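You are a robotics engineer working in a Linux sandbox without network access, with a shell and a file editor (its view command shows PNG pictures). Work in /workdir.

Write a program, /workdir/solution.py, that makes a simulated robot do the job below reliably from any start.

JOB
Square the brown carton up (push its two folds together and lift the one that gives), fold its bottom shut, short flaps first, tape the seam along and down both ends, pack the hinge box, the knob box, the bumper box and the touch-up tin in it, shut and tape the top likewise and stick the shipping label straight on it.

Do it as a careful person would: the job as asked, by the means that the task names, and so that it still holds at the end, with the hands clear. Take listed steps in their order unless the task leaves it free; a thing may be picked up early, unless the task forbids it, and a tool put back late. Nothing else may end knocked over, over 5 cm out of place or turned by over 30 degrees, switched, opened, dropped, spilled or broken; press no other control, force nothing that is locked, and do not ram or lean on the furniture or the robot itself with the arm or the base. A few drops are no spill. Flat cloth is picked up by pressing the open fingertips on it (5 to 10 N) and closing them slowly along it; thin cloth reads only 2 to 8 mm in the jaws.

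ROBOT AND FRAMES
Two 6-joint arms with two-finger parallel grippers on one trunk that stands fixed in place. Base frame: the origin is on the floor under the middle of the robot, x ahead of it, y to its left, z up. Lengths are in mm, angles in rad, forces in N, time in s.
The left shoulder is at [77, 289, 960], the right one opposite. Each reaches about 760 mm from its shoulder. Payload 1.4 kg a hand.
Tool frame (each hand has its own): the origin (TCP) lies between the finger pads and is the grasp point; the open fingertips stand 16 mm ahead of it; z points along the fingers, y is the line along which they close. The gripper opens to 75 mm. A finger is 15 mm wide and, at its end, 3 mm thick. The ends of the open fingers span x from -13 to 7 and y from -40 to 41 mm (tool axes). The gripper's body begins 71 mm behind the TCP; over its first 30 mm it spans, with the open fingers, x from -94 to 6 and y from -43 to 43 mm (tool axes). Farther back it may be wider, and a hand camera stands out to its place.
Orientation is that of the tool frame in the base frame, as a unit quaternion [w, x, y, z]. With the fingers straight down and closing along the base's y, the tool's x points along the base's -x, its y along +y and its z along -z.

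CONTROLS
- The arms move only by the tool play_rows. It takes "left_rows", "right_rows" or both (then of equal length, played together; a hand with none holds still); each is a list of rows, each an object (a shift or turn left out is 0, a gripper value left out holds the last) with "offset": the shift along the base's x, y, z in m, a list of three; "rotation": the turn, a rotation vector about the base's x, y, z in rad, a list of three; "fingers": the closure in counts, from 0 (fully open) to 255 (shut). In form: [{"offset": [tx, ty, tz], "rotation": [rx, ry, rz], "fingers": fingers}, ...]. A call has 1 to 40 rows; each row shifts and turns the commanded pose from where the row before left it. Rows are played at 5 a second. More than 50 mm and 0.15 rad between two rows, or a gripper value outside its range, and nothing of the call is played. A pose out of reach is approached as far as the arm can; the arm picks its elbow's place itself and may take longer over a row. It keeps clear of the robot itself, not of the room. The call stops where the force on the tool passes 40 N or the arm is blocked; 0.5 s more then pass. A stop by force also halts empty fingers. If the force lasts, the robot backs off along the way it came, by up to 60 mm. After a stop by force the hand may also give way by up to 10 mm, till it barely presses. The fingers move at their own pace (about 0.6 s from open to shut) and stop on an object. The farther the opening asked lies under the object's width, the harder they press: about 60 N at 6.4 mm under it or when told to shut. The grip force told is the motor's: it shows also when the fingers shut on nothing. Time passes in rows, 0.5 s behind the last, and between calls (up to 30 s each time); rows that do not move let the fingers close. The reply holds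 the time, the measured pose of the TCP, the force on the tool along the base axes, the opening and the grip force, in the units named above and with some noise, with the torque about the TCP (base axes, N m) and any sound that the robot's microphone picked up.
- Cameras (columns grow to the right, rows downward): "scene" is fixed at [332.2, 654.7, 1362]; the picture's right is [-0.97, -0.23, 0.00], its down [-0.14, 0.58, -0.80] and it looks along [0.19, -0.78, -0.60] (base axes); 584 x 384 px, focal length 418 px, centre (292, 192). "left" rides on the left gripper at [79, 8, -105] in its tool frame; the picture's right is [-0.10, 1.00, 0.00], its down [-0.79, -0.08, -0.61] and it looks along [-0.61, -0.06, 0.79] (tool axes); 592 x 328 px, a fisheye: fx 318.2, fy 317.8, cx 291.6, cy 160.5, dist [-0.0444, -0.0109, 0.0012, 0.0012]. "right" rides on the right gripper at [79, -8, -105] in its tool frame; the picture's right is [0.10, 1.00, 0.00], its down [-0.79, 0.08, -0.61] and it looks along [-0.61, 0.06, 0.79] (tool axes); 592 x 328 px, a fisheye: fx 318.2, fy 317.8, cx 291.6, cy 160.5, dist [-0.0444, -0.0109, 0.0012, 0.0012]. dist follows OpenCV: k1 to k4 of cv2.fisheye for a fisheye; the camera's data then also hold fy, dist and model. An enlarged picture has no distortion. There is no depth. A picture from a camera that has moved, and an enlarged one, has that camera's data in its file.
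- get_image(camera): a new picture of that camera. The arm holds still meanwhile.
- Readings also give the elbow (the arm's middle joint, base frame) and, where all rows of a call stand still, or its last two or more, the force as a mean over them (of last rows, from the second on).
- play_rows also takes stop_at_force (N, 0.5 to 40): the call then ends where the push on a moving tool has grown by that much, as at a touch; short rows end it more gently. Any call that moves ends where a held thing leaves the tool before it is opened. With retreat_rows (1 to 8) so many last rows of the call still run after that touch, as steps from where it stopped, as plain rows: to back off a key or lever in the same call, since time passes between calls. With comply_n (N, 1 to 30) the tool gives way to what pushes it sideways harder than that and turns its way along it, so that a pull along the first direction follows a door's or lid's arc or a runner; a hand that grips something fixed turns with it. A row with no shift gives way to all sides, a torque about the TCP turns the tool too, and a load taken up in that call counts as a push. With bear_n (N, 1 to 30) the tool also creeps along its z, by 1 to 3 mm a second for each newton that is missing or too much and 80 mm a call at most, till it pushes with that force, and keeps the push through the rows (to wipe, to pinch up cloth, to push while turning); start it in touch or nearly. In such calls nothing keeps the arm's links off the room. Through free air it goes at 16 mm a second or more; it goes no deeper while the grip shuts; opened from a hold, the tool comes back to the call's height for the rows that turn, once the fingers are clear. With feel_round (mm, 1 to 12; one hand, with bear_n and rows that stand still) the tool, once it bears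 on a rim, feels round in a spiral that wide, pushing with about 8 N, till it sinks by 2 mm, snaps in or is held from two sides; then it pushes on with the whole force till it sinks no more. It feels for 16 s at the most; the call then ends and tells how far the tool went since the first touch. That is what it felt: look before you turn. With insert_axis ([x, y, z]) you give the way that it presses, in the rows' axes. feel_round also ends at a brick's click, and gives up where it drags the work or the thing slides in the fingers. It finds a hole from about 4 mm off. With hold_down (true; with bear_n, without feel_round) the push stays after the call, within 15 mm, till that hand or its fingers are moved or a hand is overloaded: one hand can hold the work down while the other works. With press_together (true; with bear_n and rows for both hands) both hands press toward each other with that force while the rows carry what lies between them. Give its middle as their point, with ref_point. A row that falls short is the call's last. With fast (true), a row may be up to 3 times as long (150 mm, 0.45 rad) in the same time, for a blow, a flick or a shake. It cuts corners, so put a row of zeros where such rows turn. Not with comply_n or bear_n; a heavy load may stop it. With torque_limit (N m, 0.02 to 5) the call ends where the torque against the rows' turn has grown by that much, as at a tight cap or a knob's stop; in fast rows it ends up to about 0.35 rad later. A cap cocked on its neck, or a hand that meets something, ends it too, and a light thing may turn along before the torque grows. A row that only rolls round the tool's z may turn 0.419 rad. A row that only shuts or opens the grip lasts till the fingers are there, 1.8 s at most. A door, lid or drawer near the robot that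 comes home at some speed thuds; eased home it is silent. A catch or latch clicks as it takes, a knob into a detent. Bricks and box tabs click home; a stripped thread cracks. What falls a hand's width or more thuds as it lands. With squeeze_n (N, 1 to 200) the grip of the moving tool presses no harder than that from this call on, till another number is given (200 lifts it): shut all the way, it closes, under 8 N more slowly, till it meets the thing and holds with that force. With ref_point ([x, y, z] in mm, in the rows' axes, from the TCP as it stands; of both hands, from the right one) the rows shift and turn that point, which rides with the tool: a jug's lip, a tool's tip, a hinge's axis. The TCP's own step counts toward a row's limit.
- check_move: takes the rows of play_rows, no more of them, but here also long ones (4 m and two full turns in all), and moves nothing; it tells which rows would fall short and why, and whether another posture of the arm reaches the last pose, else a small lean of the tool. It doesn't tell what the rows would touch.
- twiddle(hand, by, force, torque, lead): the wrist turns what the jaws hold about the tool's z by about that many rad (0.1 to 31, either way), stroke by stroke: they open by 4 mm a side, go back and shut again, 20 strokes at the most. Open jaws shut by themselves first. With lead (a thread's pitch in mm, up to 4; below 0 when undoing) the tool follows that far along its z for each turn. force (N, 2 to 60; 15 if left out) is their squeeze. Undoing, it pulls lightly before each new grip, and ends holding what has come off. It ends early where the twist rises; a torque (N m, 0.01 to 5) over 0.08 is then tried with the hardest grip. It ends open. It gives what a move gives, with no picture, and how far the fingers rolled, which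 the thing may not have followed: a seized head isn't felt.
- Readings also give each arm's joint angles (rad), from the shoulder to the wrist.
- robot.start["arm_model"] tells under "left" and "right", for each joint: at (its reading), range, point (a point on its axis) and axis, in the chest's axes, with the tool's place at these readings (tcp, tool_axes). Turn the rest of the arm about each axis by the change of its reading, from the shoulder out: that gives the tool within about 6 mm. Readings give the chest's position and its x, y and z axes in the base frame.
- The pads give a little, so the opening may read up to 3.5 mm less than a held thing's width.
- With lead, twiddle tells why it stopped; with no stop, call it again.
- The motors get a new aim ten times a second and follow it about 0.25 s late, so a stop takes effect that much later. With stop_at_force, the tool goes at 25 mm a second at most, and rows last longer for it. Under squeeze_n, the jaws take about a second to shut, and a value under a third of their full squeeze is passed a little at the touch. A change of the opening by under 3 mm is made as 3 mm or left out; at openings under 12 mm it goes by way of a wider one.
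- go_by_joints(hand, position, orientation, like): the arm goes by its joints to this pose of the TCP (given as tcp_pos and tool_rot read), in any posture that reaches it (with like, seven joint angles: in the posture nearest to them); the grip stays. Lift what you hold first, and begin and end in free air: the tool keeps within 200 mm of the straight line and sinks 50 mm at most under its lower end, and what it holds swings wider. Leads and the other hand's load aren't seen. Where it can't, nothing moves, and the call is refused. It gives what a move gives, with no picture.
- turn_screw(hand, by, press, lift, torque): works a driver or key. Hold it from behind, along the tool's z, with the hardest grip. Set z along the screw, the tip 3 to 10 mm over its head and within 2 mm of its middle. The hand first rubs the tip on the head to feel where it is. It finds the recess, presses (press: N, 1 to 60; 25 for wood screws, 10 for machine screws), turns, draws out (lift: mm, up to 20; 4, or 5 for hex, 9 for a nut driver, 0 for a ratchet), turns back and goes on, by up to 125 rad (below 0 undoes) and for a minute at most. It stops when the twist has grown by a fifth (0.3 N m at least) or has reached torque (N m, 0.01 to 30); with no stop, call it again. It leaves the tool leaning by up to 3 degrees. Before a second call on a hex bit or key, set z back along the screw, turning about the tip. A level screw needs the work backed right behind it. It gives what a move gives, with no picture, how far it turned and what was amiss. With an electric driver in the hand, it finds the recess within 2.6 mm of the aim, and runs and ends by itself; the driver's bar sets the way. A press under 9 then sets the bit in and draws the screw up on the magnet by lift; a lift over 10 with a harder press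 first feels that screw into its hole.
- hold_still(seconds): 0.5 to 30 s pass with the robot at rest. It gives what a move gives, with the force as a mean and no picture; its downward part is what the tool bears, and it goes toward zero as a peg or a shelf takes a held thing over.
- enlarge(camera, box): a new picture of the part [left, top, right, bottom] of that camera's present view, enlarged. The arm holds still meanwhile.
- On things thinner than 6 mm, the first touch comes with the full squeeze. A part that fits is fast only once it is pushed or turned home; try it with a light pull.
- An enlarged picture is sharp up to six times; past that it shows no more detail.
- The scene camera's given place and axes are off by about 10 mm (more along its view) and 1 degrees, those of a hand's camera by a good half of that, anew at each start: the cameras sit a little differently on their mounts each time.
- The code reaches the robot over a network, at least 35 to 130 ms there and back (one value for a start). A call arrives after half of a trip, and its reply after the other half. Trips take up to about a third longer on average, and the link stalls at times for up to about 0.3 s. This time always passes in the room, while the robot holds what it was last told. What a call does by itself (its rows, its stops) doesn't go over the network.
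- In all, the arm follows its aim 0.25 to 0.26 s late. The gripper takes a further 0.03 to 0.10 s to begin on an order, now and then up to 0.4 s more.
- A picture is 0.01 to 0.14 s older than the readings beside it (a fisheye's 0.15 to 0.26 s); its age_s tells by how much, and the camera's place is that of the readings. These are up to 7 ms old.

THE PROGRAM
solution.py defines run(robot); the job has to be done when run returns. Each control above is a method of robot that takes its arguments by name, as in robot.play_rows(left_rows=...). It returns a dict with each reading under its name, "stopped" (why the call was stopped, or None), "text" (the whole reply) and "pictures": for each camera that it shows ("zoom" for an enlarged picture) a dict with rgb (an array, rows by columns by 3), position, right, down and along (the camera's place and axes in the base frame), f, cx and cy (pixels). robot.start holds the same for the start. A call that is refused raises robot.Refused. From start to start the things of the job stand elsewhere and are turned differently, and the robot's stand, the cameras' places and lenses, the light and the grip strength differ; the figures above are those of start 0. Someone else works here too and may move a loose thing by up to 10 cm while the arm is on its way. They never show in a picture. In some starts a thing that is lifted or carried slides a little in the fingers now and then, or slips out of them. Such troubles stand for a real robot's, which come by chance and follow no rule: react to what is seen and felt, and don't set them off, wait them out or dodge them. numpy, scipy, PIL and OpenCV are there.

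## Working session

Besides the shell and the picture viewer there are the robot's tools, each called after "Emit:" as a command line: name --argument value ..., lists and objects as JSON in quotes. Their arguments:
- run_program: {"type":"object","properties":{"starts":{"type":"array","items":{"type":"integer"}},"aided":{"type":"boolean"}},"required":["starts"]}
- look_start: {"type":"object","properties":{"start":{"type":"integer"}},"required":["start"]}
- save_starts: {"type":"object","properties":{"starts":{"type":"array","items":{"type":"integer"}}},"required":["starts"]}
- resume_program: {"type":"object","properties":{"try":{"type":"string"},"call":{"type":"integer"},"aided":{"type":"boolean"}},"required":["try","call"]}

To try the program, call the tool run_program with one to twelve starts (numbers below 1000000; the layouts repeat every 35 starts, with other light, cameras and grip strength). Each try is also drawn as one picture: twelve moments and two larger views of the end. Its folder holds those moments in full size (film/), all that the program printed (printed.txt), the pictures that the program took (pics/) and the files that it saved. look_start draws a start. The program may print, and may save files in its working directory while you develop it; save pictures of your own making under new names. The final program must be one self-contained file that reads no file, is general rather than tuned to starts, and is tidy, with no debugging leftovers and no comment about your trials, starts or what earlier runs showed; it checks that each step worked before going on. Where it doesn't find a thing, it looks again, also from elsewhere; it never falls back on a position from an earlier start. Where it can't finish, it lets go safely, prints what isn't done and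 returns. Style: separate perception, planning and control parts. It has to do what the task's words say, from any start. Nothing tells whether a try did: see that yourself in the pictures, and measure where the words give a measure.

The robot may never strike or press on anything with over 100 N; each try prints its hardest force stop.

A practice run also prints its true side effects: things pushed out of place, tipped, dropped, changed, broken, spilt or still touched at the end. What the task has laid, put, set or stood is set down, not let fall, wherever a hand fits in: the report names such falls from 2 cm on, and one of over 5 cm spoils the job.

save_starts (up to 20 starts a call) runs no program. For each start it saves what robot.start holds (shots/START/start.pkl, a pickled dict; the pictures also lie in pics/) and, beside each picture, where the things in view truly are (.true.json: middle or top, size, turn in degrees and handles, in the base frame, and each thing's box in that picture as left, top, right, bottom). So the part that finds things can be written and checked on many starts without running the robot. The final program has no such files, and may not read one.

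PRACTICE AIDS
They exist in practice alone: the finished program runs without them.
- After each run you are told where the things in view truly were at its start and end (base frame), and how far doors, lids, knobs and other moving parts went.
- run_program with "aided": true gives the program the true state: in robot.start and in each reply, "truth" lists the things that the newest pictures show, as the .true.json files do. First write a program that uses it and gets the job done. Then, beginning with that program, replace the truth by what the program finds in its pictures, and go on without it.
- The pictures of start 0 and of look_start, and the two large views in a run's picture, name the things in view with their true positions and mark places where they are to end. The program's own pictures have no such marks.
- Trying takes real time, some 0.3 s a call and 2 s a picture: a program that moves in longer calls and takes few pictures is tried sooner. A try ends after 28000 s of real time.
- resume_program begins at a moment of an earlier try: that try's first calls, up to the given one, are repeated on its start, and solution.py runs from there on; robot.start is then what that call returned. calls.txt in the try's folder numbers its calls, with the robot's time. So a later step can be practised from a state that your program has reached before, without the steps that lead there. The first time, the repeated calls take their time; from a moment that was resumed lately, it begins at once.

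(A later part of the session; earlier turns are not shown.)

```bash
cd /workdir && cat mk last dry.py exp/dev.py exp/tp.py exp/m.py
```

```text
#!/bin/bash
# mk expfile [try call]: build a development solution.py
cd /workdir
{ cat src/[0-8]*.py; if [ -n "$2" ]; then echo "RESUME=('$2',$3)"; else echo "RESUME=None"; fi; cat exp/dev.py exp/$1.py; } > solution.py
python3 -m py_compile solution.py && { [ -n "$NODRY" ] || ./dry.py 2>&1 | tail -22; }
#!/bin/bash
# show log of newest run (filter $1) and montage its pictures ($2 cols, $3 scale)
cd /workdir; rm -f v/a.png; d=$(ls -d runs/*/ | tail -1); echo $d; grep -E "${1:-.}" $d/log.txt | cut -c1-${W:-150}; tail -5 $d/printed.txt; ls $d/st/*.png >/dev/null 2>&1 && ./tile.py v/a.png ${2:-3} ${3:-0.8} $d/st/*.png
#!/usr/bin/env python3
"""Kinematic dry run of solution.py against a fake robot."""
import os,sys,pickle,runpy,re,glob,shutil,numpy as np
from scipy.spatial.transform import Rotation as Ro
shutil.rmtree('/tmp/dry',ignore_errors=True); os.makedirs('/tmp/dry'); os.chdir('/tmp/dry')
G=runpy.run_path('/workdir/solution.py'); G=G['run'].__globals__; S=G['_S']
class Fake:
    class Refused(Exception): pass
    def __init__(s):
        s.start=pickle.load(open('/workdir/shots/8/start.pkl','rb')); s.start['text']=''; s.start['stopped']=None; import json; s.rows=0
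        if not G['RESUME']: s.start['truth']=sum([json.load(open(f))['things'] for f in glob.glob('/workdir/shots/8/pics/*.true.json')],[])
    def __getattr__(s,k):
        def f(**kw):
            r=dict(s.start); r['pictures']=dict(r['pictures'],zoom=r['pictures']['scene'])
            s.rows+=max(len(kw.get('left_rows',[])),len(kw.get('right_rows',[])))
            for h,a in S['job'].hands.arms.items():
                q=a.build.joints(a.aim.pose)[0]; p=G['arm_chain'](h,q-a.build.twist(G['weight_torques'](h,q)))[0]
                r[h+'_tcp_pos']=p.p; r[h+'_tool_rot']=np.roll(Ro.from_matrix(p.R).as_quat(),1); r[h+'_width']=a.width if a.aim.fingers is None else a.aim.fingers
            return r
        return f
G['DRY']=True; worst={}
def j(self,pose):
    q,m=self.build.joints(pose); k=(S['robot'].n+1,self.hand)
    if m<0.08 and m<worst.get(k,(9,))[0]: worst[k]=(m,q,pose.p)
    return q
G['Arm'].joints_for=j
gaps={}
cf=G['Arm'].command_for
def c(self,aim):
    r=cf(self,aim); H=S['job'].hands
    sp=[G['placed'](a.build.seat,G['arm_spheres'](a.hand,a.build.joints(a.aim.pose)[0],a.width,a.held)) for a in H.arms.values()]
    g=G['sphere_gaps'](*sp).min(); k=S['robot'].n+1
    if g<10: gaps[k]=min(g,gaps.get(k,99))
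    def segs(a):
        t,P,_=G['arm_chain'](a.hand,G['arm_joints'](a.hand,r if a is self else a.command)[0]); return [np.linspace(a,b,12) for a,b in ((P[1],P[2]),(P[2],P[3]),(P[3],P[4]),(P[4],t.p))]
    A,B=map(segs,H.arms.values()); g=min(G['cdist'](x[3],y[i]).min()-m for x,y in ((A,B),(B,A)) for i,m in ((0,100),(1,85),(2,85)))
    if g<15: guard[k]=min(round(g),guard.get(k,99))
    return r
guard={}
G['Arm'].command_for=c
f=Fake(); G['run'](f)
for k,(m,q,p) in worst.items(): print('TIGHT',k,round(m,2),' '.join('%.2f'%x for x in q),p.round())
os.system('grep LEAN log.txt | cut -c1-150')
print('GAPS',{k:round(g) for k,g in gaps.items()},'GUARD',guard)
print('dry ok, rows',f.rows)
# ---- development harness
import pickle, time, json, os, traceback
np.set_printoptions(linewidth=250,suppress=True,precision=1)
DRY=False
class Proxy:
    def __init__(s,robot,n0=0): s._r=robot; s.n=n0; s.start=robot.start; s.Refused=robot.Refused; s.last=robot.start; s.T={}; s._t(robot.start)
    def _t(s,r):
        s.now={t['name'].replace('brown carton ',''):t for t in r.get('truth',[])}; s.T.update(s.now)
    def __getattr__(s,k):
        f=getattr(s._r,k)
        def g(**kw):
            r=f(**kw); s.n+=1; s._t(r)
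            if 'time_s' in r: s.last=r
            if r['stopped']: log('  STOP',s.n,r['stopped'])
            for l in r['text'].split('\n'):
                if k=='play_rows' and not l.startswith(('time_s','left_','right_','chest','left joints','right joints','stops so')): log('  TEXT',s.n,l)
            if k!='play_rows' and r.get('pictures'): s.pic=r['pictures']
            return r
        return g
_lf=[]; _S={}
def log(*a):
    if not _lf: _lf.append(open('log.txt','w'))
    print(*a,file=_lf[0],flush=True)
def abbr(n): return ''.join(w[0] for w in n.split()).upper()
def tline(T):
    c=T.get('brown carton')
    return ' '.join(f"{abbr(n)}={t['now']:.0f}" for n,t in sorted(T.items(),key=lambda x:x[0].split()[::-1]) if 'now' in t)+(f" C={c['centre']} yaw {c['yaw']} tilt {c['tilt']}" if c else '')
def TL(tag=''): log(f"  T#{_S['robot'].n}",tag,tline(_S['robot'].now))
class _P(pickle.Pickler):
    def persistent_id(s,o): return 'robot' if type(o) is Proxy else None
class _U(pickle.Unpickler):
    def persistent_load(s,i): return _S['robot']
    def find_class(s,m,n): return globals()[n] if n in globals() and not m.startswith(('numpy','scipy')) else super().find_class(m,n)
def save(tag=None):
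    r=_S['robot']
    with open(f'st/{r.n}.pkl','wb') as f: _P(f).dump((_S['job'],r.T))
    if tag: log(f"== {tag} at call {r.n} t{r.last['time_s']}")
_play=Hands.play
def play(self,aims,options):
    ok=_play(self,aims,options); r=self.robot
    for h in aims:
        a=self[h]; log(f"#{r.n} t{r.last['time_s']} {h[0]} aim",a.aim.pose(a.contact),'err',a.pose(a.contact)-a.aim.pose(a.contact),np.degrees(turn_vector(a.pose.R@a.aim.pose.R.T)),'P',a.push,'w',a.width)
    save(); return ok
Hands.play=play
_look=Eyes.look
def look(self,*a,**k):
    v=_look(self,*a,**k); r=self.robot; p=dict(r.pic.get('zoom') if v.camera not in r.pic else r.pic[v.camera]); p['rgb']=cv2.imencode('.png',p['rgb'])[1]
    pickle.dump((p,v.camera,v.pose.p,v.pose.R,v.posture,cv2.imencode('.png',v.hidden)[1],r.now),open(f'st/v{r.n:04d}.pkl','wb')); v.n=r.n; save(); return v
Eyes.look=look
def snap(cam='scene',tag=''):
    robot=_S['robot']; r=robot.get_image(camera=cam); TL(tag)
    cv2.imwrite(f'st/{robot.n:03d}_{cam}_{tag}.png',r['pictures'][cam]['rgb'][...,::-1]); return robot.now
def zoomat(P,rad=200,tag=''):
    robot=_S['robot']; pic=robot.start['pictures']['scene']
    d=np.array(P,float)-pic['position']; z=d@pic['along']; u,v=pic['cx']+pic['f']*(d@pic['right'])/z,pic['cy']+pic['f']*(d@pic['down'])/z; s=rad*pic['f']/z
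    r=robot.enlarge(camera='scene',box=[int(max(0,u-s*1.52)),int(max(0,v-s)),int(min(584,u+s*1.52)),int(min(384,v+s))]); TL(tag)
    cv2.imwrite(f'st/{robot.n:03d}_z_{tag}.png',r['pictures']['zoom']['rgb'][...,::-1]); return robot.now
def setup(robot):
    import sys,types
    if __name__ not in sys.modules or not hasattr(sys.modules[__name__],'Arm'):
        m=sys.modules.setdefault(__name__,types.ModuleType(__name__)); m.__dict__.update({k:v for k,v in globals().items() if isinstance(v,type)})
    os.makedirs('st',exist_ok=True)
    robot=_S['robot']=Proxy(robot,RESUME[1] if RESUME else 0); job=Job(robot)
    if RESUME:
        n=RESUME[1]
        while not os.path.exists(f'/workdir/runs/{RESUME[0]}/st/{n}.pkl'): n-=1; assert n>0
        old,T=_U(open(f'/workdir/runs/{RESUME[0]}/st/{n}.pkl','rb')).load(); robot.T={**T,**robot.T}
        for o,w in [(old,job),(old.eyes,job.eyes),(old.hands,job.hands)]+[(old.hands[h],job.hands[h]) for h in SIDE]:
            for k,v in w.__dict__.items(): o.__dict__.setdefault(k,v)
        job=old
        robot.start['pictures']['scene']=pickle.load(open(f'/workdir/runs/{RESUME[0]}/st/scene.pkl','rb'))
    pickle.dump(robot.start['pictures']['scene'],open('st/scene.pkl','wb')); _S['job']=job
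    return robot,job
def run(robot):
    robot,job=setup(robot)
    try: main(robot,job,job.hands)
    except Exception: log('ERROR',traceback.format_exc()[-700:]); DRY and print(traceback.format_exc()[-700:])
def handzoom(hand,P,rad,tag=''):
    robot=_S['robot']; v=_S['job'].eyes.look(hand); u,w=v.project(P)[0]; s=rad*318/np.linalg.norm(np.array(P)-v.pose.p); rgb=v.rgb
    box=[int(max(0,u-s*1.5)),int(max(0,w-s)),int(min(592,u+s*1.5)),int(min(328,w+s))]
    if box[2]-box[0]>20 and box[3]-box[1]>20: rgb=robot.enlarge(camera=hand,box=box)['pictures']['zoom']['rgb']
    cv2.imwrite(f'st/{robot.n:03d}_{hand}z_{tag}.png',rgb[...,::-1])
def gl():
    t=_S['robot'].now.get('red tape gun')
    if t: log('   gun',t['centre'],t['yaw'],t['tilt'],t['handles'])
def gauge():
    job=_S['job']
    if not hasattr(job,'gauge'): job.gauge=Pose((419.85,163.57,0),rz(-88.84))@Pose((425,155,0),rz(-90)).inverse()
    return job.gauge
def true_carton(look=True):
    """frame with +z toward the designated bottom"""
    r=_S['robot']
    if look and not DRY: r.get_image(camera='scene')
    T=r.T if DRY else r.now; th=next((T[n]['now'] for n in ('left wall','right wall') if n in T),None) or 180-T['back wall']['now']
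    P=carton_panels(Pose(),th); a=[];b=[]
    for i,n in enumerate(('front','right','back','left')):
        w='brown carton' if i==0 else n+' wall'
        if w in T: a.append(P[i][0].p); b.append(T[w]['centre'])
        for e,s in (('bottom',1),('top',-1)):
            if f'{n} {e} flap' in T and not DRY: a.append(P[i][0].p+s*EZ*P[i][1][2]/2); b.append(T[f'{n} {e} flap']['pivot'])
    a=np.array(a); b=np.array(b); R=Rotation.align_vectors(b-b.mean(0),a-a.mean(0))[0].as_matrix()
    C=gauge()@Pose(b.mean(0)-R@a.mean(0),R); log('  C',C.p,'x',C.R[:,0]*100,'z',C.R[:,2]*100,tline(T)); return C
ROL=vec(141,-50,0)
def gun_at(P,d,psi):
    gx=-(cosd(psi)*d+sind(psi)*EZ); gy=-sind(psi)*d+cosd(psi)*EZ
    R=np.column_stack([gx,gy,np.cross(gx,gy)]); return Pose(P-R@ROL,R)
def true_gun():
    r=_S['robot']; r.get_image(camera='scene'); t=r.T['red tape gun']; gl(); return gauge()@Pose(t['centre'],rz(t['yaw']))
def tape_env(robot,job,H):
    global Z,upd,T,B,d,TOP,G,hold,side,iron
    Z=lambda t='',s=0,r=190: zoomat(TOP((s,0,-10)),r,t)
    def upd(up=None):
        C=true_carton(); up=job.carton.upper if up is None else up
        if not (DRY and job.carton): job.carton=Carton(Pose(C.p,rz(C.yaw+180+1)),upper=up)
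    T=Pose((-55,-16,-3),rz(180)@DOWN); B=job.carton.pose; d=B.R[:,0]; TOP=B@Pose((0,0,52.55))
    H.left.contact=T.inverse()(ROL); H.left.held=(placed(T.inverse(),np.vstack([spheres_along((-145,-16,0),(-35,-16,0),18,5),[(32+28*cosd(a),7+28*sind(a),0,32) for a in range(0,360,60)],[(141,-50,16,14),(141,-50,-16,14),(100,-25,0,30)]])),)
    def G(s,h,psi,fs=0,fh=0): return Aim(gun_at(TOP((s,0,h)),d,psi)@T,fs*d+fh*EZ)
    H.right.contact=vec(-16,0,-5)
    def iron(s,up,f=0,fs=0,y=0,az=-90): return Aim(TOP@Pose((s,y,up),rz(az)@ry(44)@DOWN)@Pose(-H.right.contact),fs*d-f*EZ)
    H.right.contact=vec(6,0,16)
    def hold(up,f=0,fs=0,s=40,az=40,lean=45,y=0): return Aim(TOP@Pose((s,y,up),rz(az)@ry(-lean)@DOWN)@Pose(-H.right.contact),fs*d-f*EZ)
def RL(H): 
    p=TOP.inverse()(H.left.pose(H.left.contact)); log('  R',p,TOP.R.T@H.left.push); return p
import glob
for f in sorted(glob.glob('/workdir/src/[0-8]*.py')): exec(open(f).read())
np.set_printoptions(linewidth=200,suppress=True,precision=2)
import json,pickle,sys
def truths(k): return {t['name']:t for f in glob.glob(f'/workdir/shots/{k}/pics/*.true.json') for t in json.load(open(f))['things']}
def flat_truth(T):
    t=T.get('brown carton inside') 
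    if t: return np.r_[vec(*t['top'][:2])+45*vec(-sind(t['yaw']),cosd(t['yaw'])),t['yaw']]
    t=T['brown carton left wall']; yaw=np.degrees(np.arctan2(-t['axis'][1],-t['axis'][0]))-90
    return np.r_[vec(*t['centre'][:2])+35*vec(cosd(yaw),sind(yaw)),yaw]
def loadview(f):
    p,cam,P,R,post,hid,T=pickle.load(open(f,'rb')); p['rgb']=cv2.imdecode(p['rgb'],1); v=View(p,cam); v.pose=Pose(P,R); v.posture=post; v.hidden=cv2.imdecode(hid,0); v.T=T; v.n=int(f[-8:-4]); return v
def loadviews(run,a=0,b=9999): return [loadview(f) for f in sorted(glob.glob(f'/workdir/runs/{run}/st/v*.pkl')) if a<=int(f[-8:-4])<=b]
log=print
class _U(pickle.Unpickler):
    def persistent_load(s,i): return None
    def find_class(s,m,n): return globals()[n] if n in globals() and not m.startswith(('numpy','scipy')) else super().find_class(m,n)
def loadjob(run,n): return _U(open(f'/workdir/runs/{run}/st/{n}.pkl','rb')).load()
```

```bash
cd /workdir && for f in e13 e14 e15 e16 e20; do echo "#### $f"; cat exp/$f.py; done
```

```text
#### e13
def main(robot,job,H):
    x,y,yaw=job.place; L=Pose((x,y,TABLE),rz(yaw+90))@Pose((0,120,CARD))
    Z=lambda t='': zoomat([430,50,830],230,t)
    def th():
        T=robot.now
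        return T['left wall']['now'] if 'left wall' in T else 180-T['back wall']['now'] if 'back wall' in T else 0
    W=14; H.left.contact=vec(-1,-3,16); H.right.contact=vec(-1,W/2+3,16)
    S=[0]
    def aim(h,P,R,F): return Aim(L.shifted([0,-S[0],0])@Pose(P,R)@Pose(-H[h].contact),L.R@vec(*F))
    def A(tilt,F=(0,0,0),dy=0,dz=0): return aim('left',(0,dy,6*sind(tilt)-CARD+dz),rx(-tilt)@DOWN,F)
    def K(a,tilt,F=(0,0,0),dy=0,dz=0): return aim('right',(0,-240-170*cosd(a)+dy,170*sind(a)+dz),rx(tilt)@DOWN,F)
    job.travel('left',A(25,dy=8,dz=100).pose,0); job.travel('right',K(2.1,30,dy=-8,dz=100).pose,W)
    H.move(left=A(25,dy=8,dz=12),right=K(2.1,30,dy=-8,dz=12),speed=120); H.settle('left','right')
    H.move(left=A(25,(0,0,-2),8),right=K(2.1,30,(0,0,-2),-8),speed=40,rest=2)
    H.move(left=A(25,(0,-2,-2)),right=K(2.1,30,(0,2,-1.5)),speed=30,rest=2)
    H.move(left=A(25,(0,-6,-4)),right=K(2.1,30,(0,7,-1)),speed=30,rest=2)
    Z()
    for f in (7,10,13,16,20,24):
        H.move(left=A(25,(0,-f*.8,-4)),right=K(7,30,(0,f,0)),speed=40,rest=1); log('F',f,th())
        if th()>5: break
    def step(a):
        d=unit([0,240+170*cosd(a),-170*sind(a)]); f=np.interp(a,(12,35),(11,4)); S[0]=np.interp(a,(50,105),(0,125))
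        return A(np.interp(a,(30,60,108),(25,28,52)),(0,-f*.8,np.interp(a,(30,50),(-3,-.5)))),K(a,np.interp(a,(10,90),(30,12)),f*d)
    for aa in ((12,),(18,),(25,35),(45,55,65),(75,85,95),(102,108)):
        s=[step(a) for a in aa]; H.move(left=[k[0] for k in s],right=[k[1] for k in s],speed=70); log('A',aa[-1],th())
    Z()
    if not DRY and th()<95: return
    H.move(right=K(110,12,(0,1,-7)),speed=60); save('pressed')
    H.move(left=[A(52,dy=50,dz=50),A(10,dy=190,dz=170)],speed=100); log('A',th())
    for aa in ((120,130),(138,146)):
        H.move(right=[K(a,12,(0,1,-5)) for a in aa],speed=60); log('A',aa[-1],th())
    Z()
    H.move(right=[K(a,12,(0,0,-f)) for a,f in ((135,3),(120,2),(105,1),(92,0))]+[K(90,12,dy=-30,dz=30)],speed=80); Z(); save('end')
#### e14
def main(robot,job,H):
    x,y,yaw=job.place; L=Pose((x,y,TABLE),rz(yaw+90))@Pose((0,120,CARD))
    Z=lambda t='': zoomat([430,50,830],230,t)
    def th():
        T=robot.now
        return T['left wall']['now'] if 'left wall' in T else 180-T['back wall']['now'] if 'back wall' in T else 0
    W=14; H.left.contact=vec(-1,-3,16); H.right.contact=vec(-1,W/2+3,16)
    S=[0]
    def aim(h,P,R,F): return Aim(L.shifted([0,-S[0],0])@Pose(P,R)@Pose(-H[h].contact),L.R@vec(*F))
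    def A(tilt,F=(0,0,0),dy=0,dz=0): return aim('left',(0,dy,6*sind(tilt)-CARD+dz),rx(-tilt)@DOWN,F)
    def K(a,tilt,F=(0,0,0),dy=0,dz=0): return aim('right',(0,-240-170*cosd(a)+dy,170*sind(a)+dz),rx(tilt)@DOWN,F)
    Z()
    def step(a):
        d=unit([0,240+170*cosd(a),-170*sind(a)]); f=np.interp(a,(12,35),(11,4)); S[0]=np.interp(a,(55,105),(0,125))
        return A(np.interp(a,(30,60,108),(25,28,52)),(0,-f*.8,np.interp(a,(30,45),(-3,0))),dz=np.interp(a,(35,55),(0,10))),K(a,np.interp(a,(10,90),(30,12)),f*d)
    for aa in ((45,55,65),(75,85,95),(102,108)):
        s=[step(a) for a in aa]; H.move(left=[k[0] for k in s],right=[k[1] for k in s],speed=70); log('A',aa[-1],th())
    Z()
    if not DRY and th()<95: return
    H.move(right=K(110,12,(0,1,-7)),speed=60); save('pressed')
    H.move(left=[A(52,dy=50,dz=50),A(10,dy=190,dz=170)],speed=100); log('A',th())
    for aa in ((120,130),(138,146)):
        H.move(right=[K(a,12,(0,1,-5)) for a in aa],speed=60); log('A',aa[-1],th())
    Z()
    H.move(right=[K(a,12,(0,0,-f)) for a,f in ((135,3),(120,2),(105,1),(92,0))]+[K(90,12,dy=-30,dz=30)],speed=80); Z(); save('end')
#### e15
def main(robot,job,H):
    x,y,yaw=job.place; L=Pose((x,y,TABLE),rz(yaw+90))@Pose((0,120,CARD))
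    Z=lambda t='': zoomat([430,50,830],230,t)
    def th():
        T=robot.now
        return T['left wall']['now'] if 'left wall' in T else 180-T['back wall']['now'] if 'back wall' in T else 0
    W=14; H.left.contact=vec(-1,-3,16); H.right.contact=vec(-1,W/2+3,16)
    S=[0]
    def aim(h,P,R,F): return Aim(L.shifted([0,-S[0],0])@Pose(P,R)@Pose(-H[h].contact),L.R@vec(*F))
    def A(tilt,F=(0,0,0),dy=0,dz=0): return aim('left',(0,dy,6*sind(tilt)-CARD+dz),rx(-tilt)@DOWN,F)
    def K(a,tilt,F=(0,0,0),dy=0,dz=0): return aim('right',(0,-240-170*cosd(a)+dy,170*sind(a)+dz),rx(tilt)@DOWN,F)
    Z()
    S[0]=125
    def free(tag):
        H.move(right=[K(a,12,(0,0,-f)) for a,f in ((120,2),(105,1),(92,0))]+[K(90,12,dy=-35,dz=0)],speed=80); log(tag,th()); H.wait(3); log('after 3',th())
    H.wait(6); log('held',th()); free('F1'); H.wait(15); log('after 18',th()); save('end')
#### e16
def main(robot,job,H):
    Z=lambda t='': zoomat([430,30,860],230,t)
    C=true_carton()
    for h in SIDE: H[h].contact=vec(4,0,16)
    job.obstacles['carton']=(C,(248,178,275)); job.obstacles['things']=(Pose((600,0,TABLE)),(900,1500,110))
    B0=Pose(C.p,rz(C.yaw+90)); up=25
    def clamp(B,f,out=0):
        return {h:Aim(B@Pose((0,s*(123.7+out),up),ry(25)@rz(s*27)@rx(-90*s)@DOWN)@Pose(-H[h].contact),B.R@vec(0,-s*f,0)) for h,s in SIDE.items()}
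    def path(Bs,f):
        c=[clamp(B,f) for B in Bs]; return {h:[x[h] for x in c] for h in SIDE}
    for h in SIDE: job.travel(h,clamp(B0,0,30)[h].pose,45)
    H.move(**clamp(B0,0,8),speed=60); H.settle('left','right',within=3)
    H.move(**clamp(B0,0),speed=40); H.move(**clamp(B0,6),speed=40); Z(); save('clamped')
    W=vec(430,10,0)
    H.move(**path([B0.shifted((0,0,45)),Pose(W+(0,0,912),ry(25)),Pose(W+(0,0,922),ry(50))],6),speed=110); true_carton(); Z()
    H.move(**path([Pose(W+(0,0,915),ry(75)),Pose(W+(0,0,895),ry(90))],6),speed=110,rest=2); true_carton(); Z()
    E=Pose(W+(0,0,876),ry(90))
    H.move(**path([E],6),speed=40); H.move(**path([E],0),speed=40); H.move(**clamp(E,0,35),speed=60); true_carton(); Z(); save('end')
#### e20
def main(robot,job,H):
    Z=lambda t='': zoomat([430,10,900],190,t)
    C=true_carton(); B=Pose(C.p,rz(C.yaw+89))
    job.obstacles['carton']=(C,(248,178,275))
    def flap(a,r=58,out=0,f=0):
        res={}
        for h,s in SIDE.items():
            up=vec(0,-s*sind(a),cosd(a)); n=vec(0,s*cosd(a),sind(a)); t=np.interp(a,(0,90,135),(55,20,2))
            P=vec(-35,s*121.8,47)+r*up+(3+out)*n
            res[h]=Aim(B@Pose(P,rx(-s*t)@ry(np.interp(a,(0,90,135),(-15,0,8)))@DOWN)@Pose(-H[h].contact),B.R@(-f*n))
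        return res
    def go(aa,**k): c=[flap(a,**k) for a in aa]; H.move(**{h:[x[h] for x in c] for h in SIDE},speed=90,rest=1); TL(str(aa[-1]))
    go(range(45,91,15),f=2); go([105,120,135],f=3); go([150],f=3); go([158],f=3); H.wait(8); go(range(135,44,-15)); go([45],out=20); save('short')
    C=true_carton(); B=Pose(C.p,rz(C.yaw+180))
    def flap(a,r=62,out=0,f=0):
        res={}
        for h,s in SIDE.items():
            up=vec(0,-s*sind(a),cosd(a)); n=vec(0,s*cosd(a),sind(a))
            P=vec(0,s*86.8,50.7)+r*up+(2+out)*n
            R=rx(-np.interp(a,(0,90),(40,25)))@rz(180)@ry(-30)@DOWN if s>0 else rx(np.interp(a,(0,30),(8,0)))@ry(-45)@DOWN
            res[h]=Aim(B@Pose(P,R)@Pose(-H[h].contact),B.R@(-f*n))
        return res
    for h in SIDE: H[h].contact=vec(4,0,16); job.travel(h,flap(0,out=22)[h].pose,0)
    H.settle('left','right',within=3); Z()
    go(range(0,46,15),f=3); go(range(60,91,15),f=3); go([90],f=5); go([90],f=8); Z(); H.wait(8); save('two')
    if not DRY and robot.T['front bottom flap']['now']<70: return
    go((75,60,45,25)); H.wait(1); TL(); save('creased')
    job.obstacles['carton']=(B.shifted((0,0,-15)),(248,178,240))
    C=true_carton(); B=Pose(C.p,rz(C.yaw+180)); W=Pose((420,40,B.p[2]),rz(45))
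    def clamp(B,f,out=0): return {h:Aim(Pose(B((s*(126+out),0,25)),rz((B.yaw-90)*.7)@rx(-s*27)@ry(-20 if s>0 else 0)@DOWN)@Pose(-H[h].contact),B.R@vec(-s*f,0,0)) for h,s in SIDE.items()}
    for h in SIDE: H[h].contact=vec(0,0,16); job.travel(h,clamp(B,0,30)[h].pose,0)
    H.move(**clamp(B,0,8),speed=60); H.settle('left','right',within=3); H.move(**clamp(B,4,2),speed=40)
    c=[clamp(B.blend(W,t).shifted((0,0,3)),4,2) for t in np.linspace(0,1,7)]; H.move(**{h:[x[h] for x in c] for h in SIDE},speed=80,rest=2); H.move(**clamp(W,0,30),speed=60)
    job.obstacles['carton']=(W.shifted((0,0,-15)),(248,178,240)); true_carton(); Z(); save('yawed')
    for h in SIDE: job.rest(h)
    C=true_carton(); Z(); save('rest')
    G=true_gun(); N=Pose((-75,-16,-3),DOWN)
    job.travel('left',(G@N).shifted((0,0,90)),60); H.settle('left'); H.move(left=G@N,speed=80); H.grip(left=0); H.left.load=(N.inverse()([10,0,0]),4.0)
    G2=Pose((330,450,769),rz(-55))@Pose((50,16,0))
    H.move(left=[(G.blend(G2,t)@N).shifted((0,0,25)) for t in np.linspace(0,1,5)],speed=100)
    H.move(left=G2@N,speed=50); H.left.load=(vec(0,0,0),0); H.grip(left=60); H.move(left=(G2@N).shifted((0,0,90)))
    G=G2 if DRY else true_gun(); save('parked')
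    T=Pose((-55,-16,-3),rz(180)@DOWN)
    job.travel('left',(G@T).shifted((0,0,90)),60); H.settle('left'); H.move(left=G@T,speed=80); H.settle('left'); H.grip(left=0); H.left.load=(T.inverse()([10,0,0]),4.0)
    H.move(left=(G@T).shifted((0,0,130)),speed=100); H.settle('left'); true_gun(); save('gun')
```

```bash
cd /workdir && for f in e17 e22 e26 e28 e29 e32 e33 e34; do echo "#### $f"; cat exp/$f.py; done
```

```text
#### e17
def main(robot,job,H):
    Z=lambda t='': zoomat([430,10,900],190,t)
    C=true_carton(); B=Pose(C.p,rz(C.yaw+90))
    job.obstacles['carton']=(C,(248,178,275))
    for h in SIDE: H[h].contact=vec(-1,0,16)
    def flap(a,r=62,out=0,f=0):
        res={}
        for h,s in SIDE.items():
            up=vec(0,-s*sind(a),cosd(a)); n=vec(0,s*cosd(a),sind(a)); t=np.interp(a,(0,90,135),(55,20,5))
            P=vec(-35,s*121.8,47)+r*up+(3+out)*n
            res[h]=Aim(B@Pose(P,rx(-s*t)@ry(np.interp(a,(0,90,135),(-15,0,5)))@DOWN)@Pose(-H[h].contact),B.R@(-f*n))
        return res
    def go(aa,**k): c=[flap(a,**k) for a in aa]; H.move(**{h:[x[h] for x in c] for h in SIDE},speed=90,rest=1); TL(str(aa[-1]))
    for h in SIDE: job.travel(h,flap(0,out=20)[h].pose,0)
    H.settle('left','right',within=3); Z()
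    go(range(0,91,15)); Z(); go(range(75,9,-15)); H.wait(3); TL()
    go(range(30,91,15)); H.wait(10); go(range(75,9,-15)); H.wait(3); TL()
    go(range(30,91,15)); H.wait(30); H.wait(30); go(range(75,9,-15)); H.wait(3); TL(); save('short90')
    go(range(30,106,15)); go([120]); go([135]); Z(); H.wait(8); go(range(120,29,-15)); H.wait(3); TL(); true_carton(); Z(); save('short135')
    job.rest('right')
    G=gauge()@Pose((444,402,769),rz(5))
    for P,R in (((125,-25),ry(-38)@DOWN),):
        M=H.left.build.mount; cam=Pose(R=R@M.R); cam.p=G((*P,20))-200*cam.R[:,2]
        job.travel('left',cam@M.inverse(),75); H.settle('left'); handzoom('left',G((*P,20)),55)
        pickle.dump(robot.pic['zoom'],open(f'st/zoom{robot.n}.pkl','wb'))
#### e22
def main(robot,job,H):
    Z=lambda t='': zoomat([430,10,900],190,t)
    def upd(up=None):
        C=true_carton(); up=job.carton.upper if up is None else up
        if not (DRY and job.carton): job.carton=Carton(Pose(C.p,rz(C.yaw+180)),upper=up)
    Q=rz(job.carton.pose.yaw)
    for h in SIDE: H[h].contact=vec(3,0,16)
    an=[-15,0,20,40,60,75,90]
    A=fold_aims(job,'left',NEAR,an,68,0,{0:Q@rx(-50)@DOWN,90:Q@rx(-35)@DOWN},0.45)
    F=fold_aims(job,'right',FAR,an,68,0,{0:Q@rx(30)@ry(-38)@DOWN,90:Q@rx(25)@ry(-25)@DOWN},0.45,A)
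    job.travel('left',A[0].pose,0); job.travel('right',F[0].pose,0); H.settle('left','right',within=3)
    H.move(left=A[1:4],right=F[1:4],speed=90); TL(); H.move(left=A[4:]+[Aim(A[-1].pose,(0,0,-8))],right=F[4:]+[Aim(F[-1].pose,(0,0,-8))],speed=90,rest=1); Z()
    H.wait(8); save('two')
    if not DRY and robot.T['back bottom flap']['now']<70: return
    H.move(left=slack(A[:2:-1]),right=slack(F[:2:-1]),speed=90); H.move(**{h:H[h].aim.pose.shifted(Q@vec(0,s*35,15)) for h,s in SIDE.items()})
    job.carton=job.carton.folded({NEAR:54,FAR:54}); upd(); Z(); save('creased')
    job.rest('right')
    G=true_gun(); N=Pose((-75,-16,-3),DOWN)
    job.travel('left',(G@N).shifted((0,0,90)),60); H.settle('left'); H.move(left=G@N,speed=80); H.grip(left=0); H.left.load=(N.inverse()([10,0,0]),4.0)
    G2=Pose((330,450,769),rz(-55))@Pose((50,16,0))
    H.move(left=[(G.blend(G2,t)@N).shifted((0,0,25)) for t in np.linspace(0,1,5)],speed=100)
    H.move(left=G2@N,speed=50); H.left.load=(vec(0,0,0),0); H.grip(left=60); H.move(left=(G2@N).shifted((0,0,90)))
    G=G2 if DRY else true_gun(); save('parked')
    T=Pose((-55,-16,-3),rz(180)@DOWN)
    job.travel('left',(G@T).shifted((0,0,90)),60); H.settle('left'); H.move(left=G@T,speed=80); H.settle('left'); H.grip(left=0); H.left.load=(T.inverse()([10,0,0]),4.0)
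    H.move(left=(G@T).shifted((0,0,130)),speed=100); H.settle('left'); true_gun(); save('gun')
#### e26
def tape_env(robot,job,H):
    global Z,upd,T,B,d,TOP,G,hold,side,iron
    Z=lambda t='',s=0,r=190: zoomat(TOP((s,0,-10)),r,t)
    def upd(up=None):
        C=true_carton(); up=job.carton.upper if up is None else up
        if not (DRY and job.carton): job.carton=Carton(Pose(C.p,rz(C.yaw+180+1)),upper=up)
    T=Pose((-55,-16,-3),rz(180)@DOWN); B=job.carton.pose; d=B.R[:,0]; TOP=B@Pose((0,0,52.55))
    H.left.contact=T.inverse()(ROL); H.left.held=(placed(T.inverse(),np.vstack([spheres_along((-145,-16,0),(-35,-16,0),18,5),[(32+28*cosd(a),7+28*sind(a),0,32) for a in range(0,360,60)],[(141,-50,16,14),(141,-50,-16,14),(100,-25,0,30)]])),)
    def G(s,h,psi,fs=0,fh=0): return Aim(gun_at(TOP((s,0,h)),d,psi)@T,fs*d+fh*EZ)
    H.right.contact=vec(-16,0,-5)
    def iron(s,up,f=0,fs=0,y=0,az=-90): return Aim(TOP@Pose((s,y,up),rz(az)@ry(44)@DOWN)@Pose(-H.right.contact),fs*d-f*EZ)
    H.right.contact=vec(6,0,16)
    def hold(up,f=0,fs=0,s=40,az=40,lean=45,y=0): return Aim(TOP@Pose((s,y,up),rz(az)@ry(-lean)@DOWN)@Pose(-H.right.contact),fs*d-f*EZ)
def main(robot,job,H):
    tape_env(robot,job,H); H.left.held=()
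    for h in SIDE: H[h].contact=vec(3,0,16)
    B0=job.carton.pose; B1=Pose((417,25,B0.p[2]),rz(29))
    def cl(h,B,out,f=0,up=25):
        s=SIDE[h]; return Aim(B@Pose((0,s*(91+out),up),rx(-s*27)@ry(-38 if s<0 else 0)@DOWN)@Pose(-H[h].contact),-s*f*B.R[:,1])
    for h in SIDE: job.travel(h,cl(h,B0,25).pose,0)
    H.settle('left','right'); H.move(**{h:[cl(h,B0,0),cl(h,B0,0,4)] for h in SIDE},speed=40)
    H.move(**{h:[cl(h,B0.blend(B1,t),0,4) for t in (.5,1)]+[cl(h,B1,0),cl(h,B1,25)] for h in SIDE},speed=50); upd()
    if DRY: job.carton=job.carton.moved(B1)
    save('yawed'); job.rest('right')
    Gn=true_gun(); N=Pose((-75,-16,-3),DOWN)
    job.travel('left',(Gn@N).shifted((0,0,90)),60); H.settle('left'); H.move(left=Gn@N,speed=80); H.grip(left=0); H.left.load=(N.inverse()([10,0,0]),4.0)
    G2=Pose((330,450,769),rz(-55))@Pose((50,16,0))
    H.move(left=[(Gn.blend(G2,t)@N).shifted((0,0,25)) for t in np.linspace(0,1,5)],speed=100)
    H.move(left=G2@N,speed=50); H.left.load=(vec(0,0,0),0); H.grip(left=60); H.move(left=(G2@N).shifted((0,0,90)))
    Gn=G2 if DRY else true_gun(); save('parked')
    job.travel('left',(Gn@T).shifted((0,0,90)),60); H.settle('left'); H.move(left=Gn@T,speed=80); H.settle('left'); H.grip(left=0); H.left.load=(T.inverse()([10,0,0]),4.0)
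    H.move(left=(Gn@T).shifted((0,0,130)),speed=100); save('gun')
    tape_env(robot,job,H)
    h1=lambda up,f=0,fs=0,az=62,lean=56: hold(up,f,fs,40,az,lean)
    job.travel('right',h1(75,az=45).pose,75); H.settle('right',within=3); H.move(right=[h1(48,az=45),h1(15,9,az=52),h1(0,13),h1(0,14)],speed=50,rest=1); Z(); save('held')
    job.travel('left',G(-170,-45,92).pose)
    Y=lambda: Z(s=-100,r=110)
    H.move(left=[G(-142,-45,90)],speed=50); H.settle('left'); Y(); save('ready')
    H.move(left=G(-135.7,-45,90,5),right=h1(0,14,-4),speed=30,rest=2); Y()
    H.move(left=G(-135.7,-25,90,5,1),speed=30,rest=2); TL()
    H.move(left=G(-135.7,-4,90,5,1),speed=30,rest=2); Y()
    H.move(left=[G(-122-13.7*cosd(a),-2+13.7*sind(a),90,5*cosd(a)+2*sind(a),cosd(a)-7*sind(a)) for a in (0,30,60,90)],right=h1(0,14,-2),speed=30,rest=2); Y()
    H.move(left=G(-55,12,88,2,-8),speed=40,rest=2); Y(); save('begun')
#### e28
def tape_env(robot,job,H):
    global Z,upd,T,B,d,TOP,G,hold,side,iron
    Z=lambda t='',s=0,r=190: zoomat(TOP((s,0,-10)),r,t)
    def upd(up=None):
        C=true_carton(); up=job.carton.upper if up is None else up
        if not (DRY and job.carton): job.carton=Carton(Pose(C.p,rz(C.yaw+180+1)),upper=up)
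    T=Pose((-55,-16,-3),rz(180)@DOWN); B=job.carton.pose; d=B.R[:,0]; TOP=B@Pose((0,0,52.55))
    H.left.contact=T.inverse()(ROL); H.left.held=(placed(T.inverse(),np.vstack([spheres_along((-145,-16,0),(-35,-16,0),18,5),[(32+28*cosd(a),7+28*sind(a),0,32) for a in range(0,360,60)],[(141,-50,16,14),(141,-50,-16,14),(100,-25,0,30)]])),)
    def G(s,h,psi,fs=0,fh=0): return Aim(gun_at(TOP((s,0,h)),d,psi)@T,fs*d+fh*EZ)
    H.right.contact=vec(-16,0,-5)
    def iron(s,up,f=0,fs=0,y=0,az=-90): return Aim(TOP@Pose((s,y,up),rz(az)@ry(44)@DOWN)@Pose(-H.right.contact),fs*d-f*EZ)
    H.right.contact=vec(6,0,16)
    def hold(up,f=0,fs=0,s=40,az=40,lean=45,y=0): return Aim(TOP@Pose((s,y,up),rz(az)@ry(-lean)@DOWN)@Pose(-H.right.contact),fs*d-f*EZ)
def main(robot,job,H):
    tape_env(robot,job,H); job.carton=job.carton.folded({NEAR:90,FAR:90})
    h1=lambda up,f=0,fs=0,y=0,s=40: hold(up,f,fs,s,62,56,y)
    h2=lambda up,f=0,fs=0,y=-50: hold(up,f,fs,-20,65,52,y)
    H.move(left=G(-55,12,88,0,-10),right=[h1(0),h1(15),h1(15,y=-80),h2(15,y=-80)],speed=80,rest=2); Z(); snap('right')
    H.move(right=[h2(15,y=-63),h2(0,y=-63),h2(0,14,y=-63)],speed=60,rest=1); save('side')
    H.move(left=G(30,12,65,2,-8),speed=50,rest=2); snap('right')
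    H.move(left=G(110,12,42,2,-8),speed=50,rest=2); Z(); save('along')
    H.move(left=[G(122+13.7*sind(a),-2+13.7*cosd(a),42,2*cosd(a)-3*sind(a),-4*cosd(a)-2*sind(a)) for a in (0,30,60,90)],speed=30,rest=2); TL()
    H.move(left=G(135.7,-30,42,-4,-2),right=h2(0,14,3,y=-63),speed=30,rest=2); TL()
    H.move(left=G(135.7,-60,42,-4,-2),speed=30,rest=2); Z(); save('down')
    H.move(left=G(136,-60,52,-5,-2),speed=30,rest=2); TL()
    H.move(left=G(141,-60,62,-6,-2),speed=30,rest=2); Z()
    H.move(left=G(175,-60,62),right=h2(0,14,0,y=-63),speed=30,rest=2); Z(); save('off')
#### e29
def tape_env(robot,job,H):
    global Z,upd,T,B,d,TOP,G,hold,side,iron
    Z=lambda t='',s=0,r=190: zoomat(TOP((s,0,-10)),r,t)
    def upd(up=None):
        C=true_carton(); up=job.carton.upper if up is None else up
        if not (DRY and job.carton): job.carton=Carton(Pose(C.p,rz(C.yaw+180+1)),upper=up)
    T=Pose((-55,-16,-3),rz(180)@DOWN); B=job.carton.pose; d=B.R[:,0]; TOP=B@Pose((0,0,52.55))
    H.left.contact=T.inverse()(ROL); H.left.held=(placed(T.inverse(),np.vstack([spheres_along((-145,-16,0),(-35,-16,0),18,5),[(32+28*cosd(a),7+28*sind(a),0,32) for a in range(0,360,60)],[(141,-50,16,14),(141,-50,-16,14),(100,-25,0,30)]])),)
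    def G(s,h,psi,fs=0,fh=0): return Aim(gun_at(TOP((s,0,h)),d,psi)@T,fs*d+fh*EZ)
    H.right.contact=vec(-16,0,-5)
    def iron(s,up,f=0,fs=0,y=0,az=-90): return Aim(TOP@Pose((s,y,up),rz(az)@ry(44)@DOWN)@Pose(-H.right.contact),fs*d-f*EZ)
    H.right.contact=vec(6,0,16)
    def hold(up,f=0,fs=0,s=40,az=40,lean=45,y=0): return Aim(TOP@Pose((s,y,up),rz(az)@ry(-lean)@DOWN)@Pose(-H.right.contact),fs*d-f*EZ)
def main(robot,job,H):
    tape_env(robot,job,H); job.carton=job.carton.folded({NEAR:90,FAR:90})
    h2=lambda up,f=0,fs=0,y=-63: hold(up,f,fs,-20,65,52,y)
    H.move(right=[h2(0),h2(30,y=-80)],speed=80); Z(); job.rest('right')
    G2=Pose((330,450,769),rz(-55))@Pose((50,16,0))
    job.travel('left',(G2@T).shifted((0,0,100))); H.settle('left'); H.move(left=G2@T,speed=50); H.left.load=(vec(0,0,0),0); H.left.held=(); H.grip(left=60); H.move(left=(G2@T).shifted((0,0,90))); true_gun(); save('parked')
    for h in SIDE: H[h].contact=vec(3,0,16)
    B0=job.carton.pose; B1=Pose((417,25,B0.p[2]),rz(50))
    def cl(h,B,out,f=0,up=25):
        s=SIDE[h]; return Aim(B@Pose((0,s*(91+out),up),rx(-s*27)@ry(-38 if s<0 else 0)@DOWN)@Pose(-H[h].contact),-s*f*B.R[:,1])
    def ce(h,B,out,f=0,up=25):
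        s=SIDE[h]; return Aim(Pose(B((s*(126+out),0,up)),rz(0.7*(B.yaw-90))@rx(-s*27)@ry(-20 if s>0 else 0)@DOWN)@Pose(-H[h].contact),-s*f*B.R[:,0])
    for c,B0,B1 in ((cl,B0,B1),(ce,B1,Pose(B1.p+(0,25,0),rz(90)))):
        job.carton=job.carton.moved(B0)
        for h in SIDE: job.travel(h,c(h,B0,25).pose,0)
        H.settle('left','right'); H.move(**{h:[c(h,B0,0),c(h,B0,0,4)] for h in SIDE},speed=40)
        H.move(**{h:[c(h,B0.blend(B1,t),0,4) for t in (.33,.67,1)]+[c(h,B1,0),c(h,B1,25)] for h in SIDE},speed=50); true_carton()
    job.carton=job.carton.moved(B1); upd(); job.rest('left'); Z(s=124,r=100)
    job.travel('right',Pose((417,-220,980),rz(90)@ry(0)@DOWN),75); handzoom('right',B1((-124,0,0)),100); job.rest('right'); save('az90')
#### e32
def tape_env(robot,job,H):
    global Z,upd,T,B,d,TOP,G,hold,side,iron
    Z=lambda t='',s=0,r=190: zoomat(TOP((s,0,-10)),r,t)
    def upd(up=None):
        C=true_carton(); up=job.carton.upper if up is None else up
        if not (DRY and job.carton): job.carton=Carton(Pose(C.p,rz(C.yaw+180+1)),upper=up)
    T=Pose((-55,-16,-3),rz(180)@DOWN); B=job.carton.pose; d=B.R[:,0]; TOP=B@Pose((0,0,52.55))
    H.left.contact=T.inverse()(ROL); H.left.held=(placed(T.inverse(),np.vstack([spheres_along((-145,-16,0),(-35,-16,0),18,5),[(32+28*cosd(a),7+28*sind(a),0,32) for a in range(0,360,60)],[(141,-50,16,14),(141,-50,-16,14),(100,-25,0,30)]])),)
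    def G(s,h,psi,fs=0,fh=0): return Aim(gun_at(TOP((s,0,h)),d,psi)@T,fs*d+fh*EZ)
    H.right.contact=vec(-16,0,-5)
    def iron(s,up,f=0,fs=0,y=0,az=-90): return Aim(TOP@Pose((s,y,up),rz(az)@ry(44)@DOWN)@Pose(-H.right.contact),fs*d-f*EZ)
    H.right.contact=vec(6,0,16)
    def hold(up,f=0,fs=0,s=40,az=40,lean=45,y=0): return Aim(TOP@Pose((s,y,up),rz(az)@ry(-lean)@DOWN)@Pose(-H.right.contact),fs*d-f*EZ)
def RL(H): 
    p=TOP.inverse()(H.left.pose(H.left.contact)); log('  R',p,TOP.R.T@H.left.push); return p
def main(robot,job,H):
    tape_env(robot,job,H); job.carton=job.carton.folded({NEAR:90,FAR:90})
    h2=lambda up,f=0,fs=0,y=-63: hold(up,f,fs,-20,65,52,y)
    def M(*a,v=50,**k): H.move(left=list(a),speed=v,rest=1,**k); return RL(H)
    M(G(-40,12,45,0,-8))
    M(G(-40,12,45,0,-2),G(-5,12,45,0,-2),G(-5,12,45,0,-8)); log('gap35')
    M(G(5,12,45,0,-8),G(5,12,45,0,-2),G(60,12,45,0,-2),G(60,12,45,0,-8)); log('gap55')
    M(G(80,12,45,0,-8)); M(G(50,12,45,0,-8)); log('back')
    p=M(G(90,12,42,0,-7)); s=90+114-p[0]
    p=M(G(s,12,42,0,-7)); save('along')
    p=M(G(s,12,42,0,-2),G(s+20,12,42,0,-2),G(s+26,-5,42,0,0),G(s+26,-8,42,-2,0))
    h=-8-12-p[2]
    M(G(139,h,42,-2,0)); M(G(139,h,42,-7,0),right=h2(0,14,4))
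    p=M(G(139,h-55,42,-7,0)); save('down')
    for psi in (50,56,62,68): M(G(139+max(0,psi-52)*.6,h-55-(psi-42)*1.3,psi,-6,0))
    M(G(185,-85,68),right=h2(0,14,0)); Z(); save('off')
    H.move(right=[h2(0),h2(30,y=-80)],speed=80); job.rest('right')
    G2=Pose((330,450,769),rz(-55))@Pose((50,16,0))
    job.travel('left',(G2@T).shifted((0,0,100))); H.settle('left'); H.move(left=G2@T,speed=50); H.left.load=(vec(0,0,0),0); H.left.held=(); H.grip(left=60); H.move(left=(G2@T).shifted((0,0,90))); Z(r=130); save('parked')
    job.travel('left',vantage(H.left,TOP((124,0,-20)),TOP.R@vec(100,170,130),H.right.spheres,job.boxes()),75); handzoom('left',TOP((124,0,-20)),70)
#### e33
def tape_env(robot,job,H):
    global Z,upd,T,B,d,TOP,G,hold,side,iron
    Z=lambda t='',s=0,r=190: zoomat(TOP((s,0,-10)),r,t)
    def upd(up=None):
        C=true_carton(); up=job.carton.upper if up is None else up
        if not (DRY and job.carton): job.carton=Carton(Pose(C.p,rz(C.yaw+180+1)),upper=up)
    T=Pose((-55,-16,-3),rz(180)@DOWN); B=job.carton.pose; d=B.R[:,0]; TOP=B@Pose((0,0,52.55))
    H.left.contact=T.inverse()(ROL); H.left.held=(placed(T.inverse(),np.vstack([spheres_along((-145,-16,0),(-35,-16,0),18,5),[(32+28*cosd(a),7+28*sind(a),0,32) for a in range(0,360,60)],[(141,-50,16,14),(141,-50,-16,14),(100,-25,0,30)]])),)
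    def G(s,h,psi,fs=0,fh=0): return Aim(gun_at(TOP((s,0,h)),d,psi)@T,fs*d+fh*EZ)
    H.right.contact=vec(-16,0,-5)
    def iron(s,up,f=0,fs=0,y=0,az=-90): return Aim(TOP@Pose((s,y,up),rz(az)@ry(44)@DOWN)@Pose(-H.right.contact),fs*d-f*EZ)
    H.right.contact=vec(6,0,16)
    def hold(up,f=0,fs=0,s=40,az=40,lean=45,y=0): return Aim(TOP@Pose((s,y,up),rz(az)@ry(-lean)@DOWN)@Pose(-H.right.contact),fs*d-f*EZ)
def RL(H): 
    p=TOP.inverse()(H.left.pose(H.left.contact)); log('  R',p,TOP.R.T@H.left.push); return p
def main(robot,job,H):
    tape_env(robot,job,H); H.left.held=(); H.right.contact=vec(0,0,8)
    def lab(tag=''):
        t=robot.now.get('shipping label'); log('  L',tag,t and (t['centre'],t['size'],t['yaw'],t['tilt']))
    job.take_posture('left',(-1.2,-0.25,1.75,1.3,1.4,-0.3))
    L=gauge()@Pose((615,-260,815)); R=ry(22)@rx(90)@ry(-90)@DOWN
    def at(F,x,z=0,y=0): return F@Pose((x,y,z),R)@Pose(-H.right.contact)
    job.travel('right',at(L,-110,40),30); H.move(right=at(L,-75)); H.settle('right'); handzoom('right',L((-40,0,0)),70)
    H.move(right=at(L,-47),speed=50); H.settle('right'); save('over'); H.grip(right=0); handzoom('right',L((-40,0,0)),70); lab()
    H.move(right=at(L,-75,5),speed=30,rest=2); zoomat(L((-60,0,0)),110); lab()
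    H.move(right=at(L,-140,40),speed=40,rest=2); zoomat(L((-60,0,0)),110); lab()
    H.move(right=at(L,-150,170),speed=80,rest=2); zoomat(L((-110,0,160)),110); lab(); snap('right'); save('lifted')
#### e34
def tape_env(robot,job,H):
    global Z,upd,T,B,d,TOP,G,hold,side,iron
    Z=lambda t='',s=0,r=190: zoomat(TOP((s,0,-10)),r,t)
    def upd(up=None):
        C=true_carton(); up=job.carton.upper if up is None else up
        if not (DRY and job.carton): job.carton=Carton(Pose(C.p,rz(C.yaw+180+1)),upper=up)
    T=Pose((-55,-16,-3),rz(180)@DOWN); B=job.carton.pose; d=B.R[:,0]; TOP=B@Pose((0,0,52.55))
    H.left.contact=T.inverse()(ROL); H.left.held=(placed(T.inverse(),np.vstack([spheres_along((-145,-16,0),(-35,-16,0),18,5),[(32+28*cosd(a),7+28*sind(a),0,32) for a in range(0,360,60)],[(141,-50,16,14),(141,-50,-16,14),(100,-25,0,30)]])),)
    def G(s,h,psi,fs=0,fh=0): return Aim(gun_at(TOP((s,0,h)),d,psi)@T,fs*d+fh*EZ)
    H.right.contact=vec(-16,0,-5)
    def iron(s,up,f=0,fs=0,y=0,az=-90): return Aim(TOP@Pose((s,y,up),rz(az)@ry(44)@DOWN)@Pose(-H.right.contact),fs*d-f*EZ)
    H.right.contact=vec(6,0,16)
    def hold(up,f=0,fs=0,s=40,az=40,lean=45,y=0): return Aim(TOP@Pose((s,y,up),rz(az)@ry(-lean)@DOWN)@Pose(-H.right.contact),fs*d-f*EZ)
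def RL(H): 
    p=TOP.inverse()(H.left.pose(H.left.contact)); log('  R',p,TOP.R.T@H.left.push); return p
def main(robot,job,H):
    tape_env(robot,job,H); upd(); tape_env(robot,job,H); H.left.held=(); H.right.contact=vec(0,0,8); H.left.contact=vec(3,0,16)
    def lab(tag=''):
        t=robot.now.get('shipping label'); log('  L',tag,t and (TOP.inverse()(gauge()(t['centre'])),t['yaw']+1.16+90-TOP.yaw,t['tilt']))
    def at(x,z,tilt=22): return TOP@Pose((x,-44,z),ry(tilt)@rx(90)@ry(-90)@DOWN)@Pose(-H.right.contact)
    def pr(x,z,f=0): return Aim(TOP@Pose((x,-44,z),rz(-70)@ry(-30)@DOWN)@Pose(-H.left.contact),-f*EZ)
    def Y(): zoomat(TOP((-20,-44,20)),100); lab()
    job.travel('right',at(-21,110)); H.settle('right'); Y()
    H.move(right=at(-21,62),speed=40,rest=2); Y()
    H.move(right=[at(-36,40),at(-45,16)],speed=40,rest=2); Y()
    H.move(right=[at(-47,9)],speed=40,rest=2); Y(); save('laid')
    job.travel('left',pr(30,30).pose,0); H.move(left=[pr(30,0),pr(30,0,8)],speed=40,rest=2); Y()
    H.grip(right=10); H.move(right=[at(-80,16)],speed=40,rest=2); Y(); H.move(right=[at(-120,60)]); Y()
    H.move(left=[pr(30,0),pr(30,10),pr(-42,15),pr(-42,0),pr(-42,0,8)],speed=40,rest=2);  H.move(left=[pr(-42,0),pr(-42,40)],speed=60); job.take_posture('left',(-1.2,-0.25,1.75,1.3,1.4,-0.3)); Y()
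```

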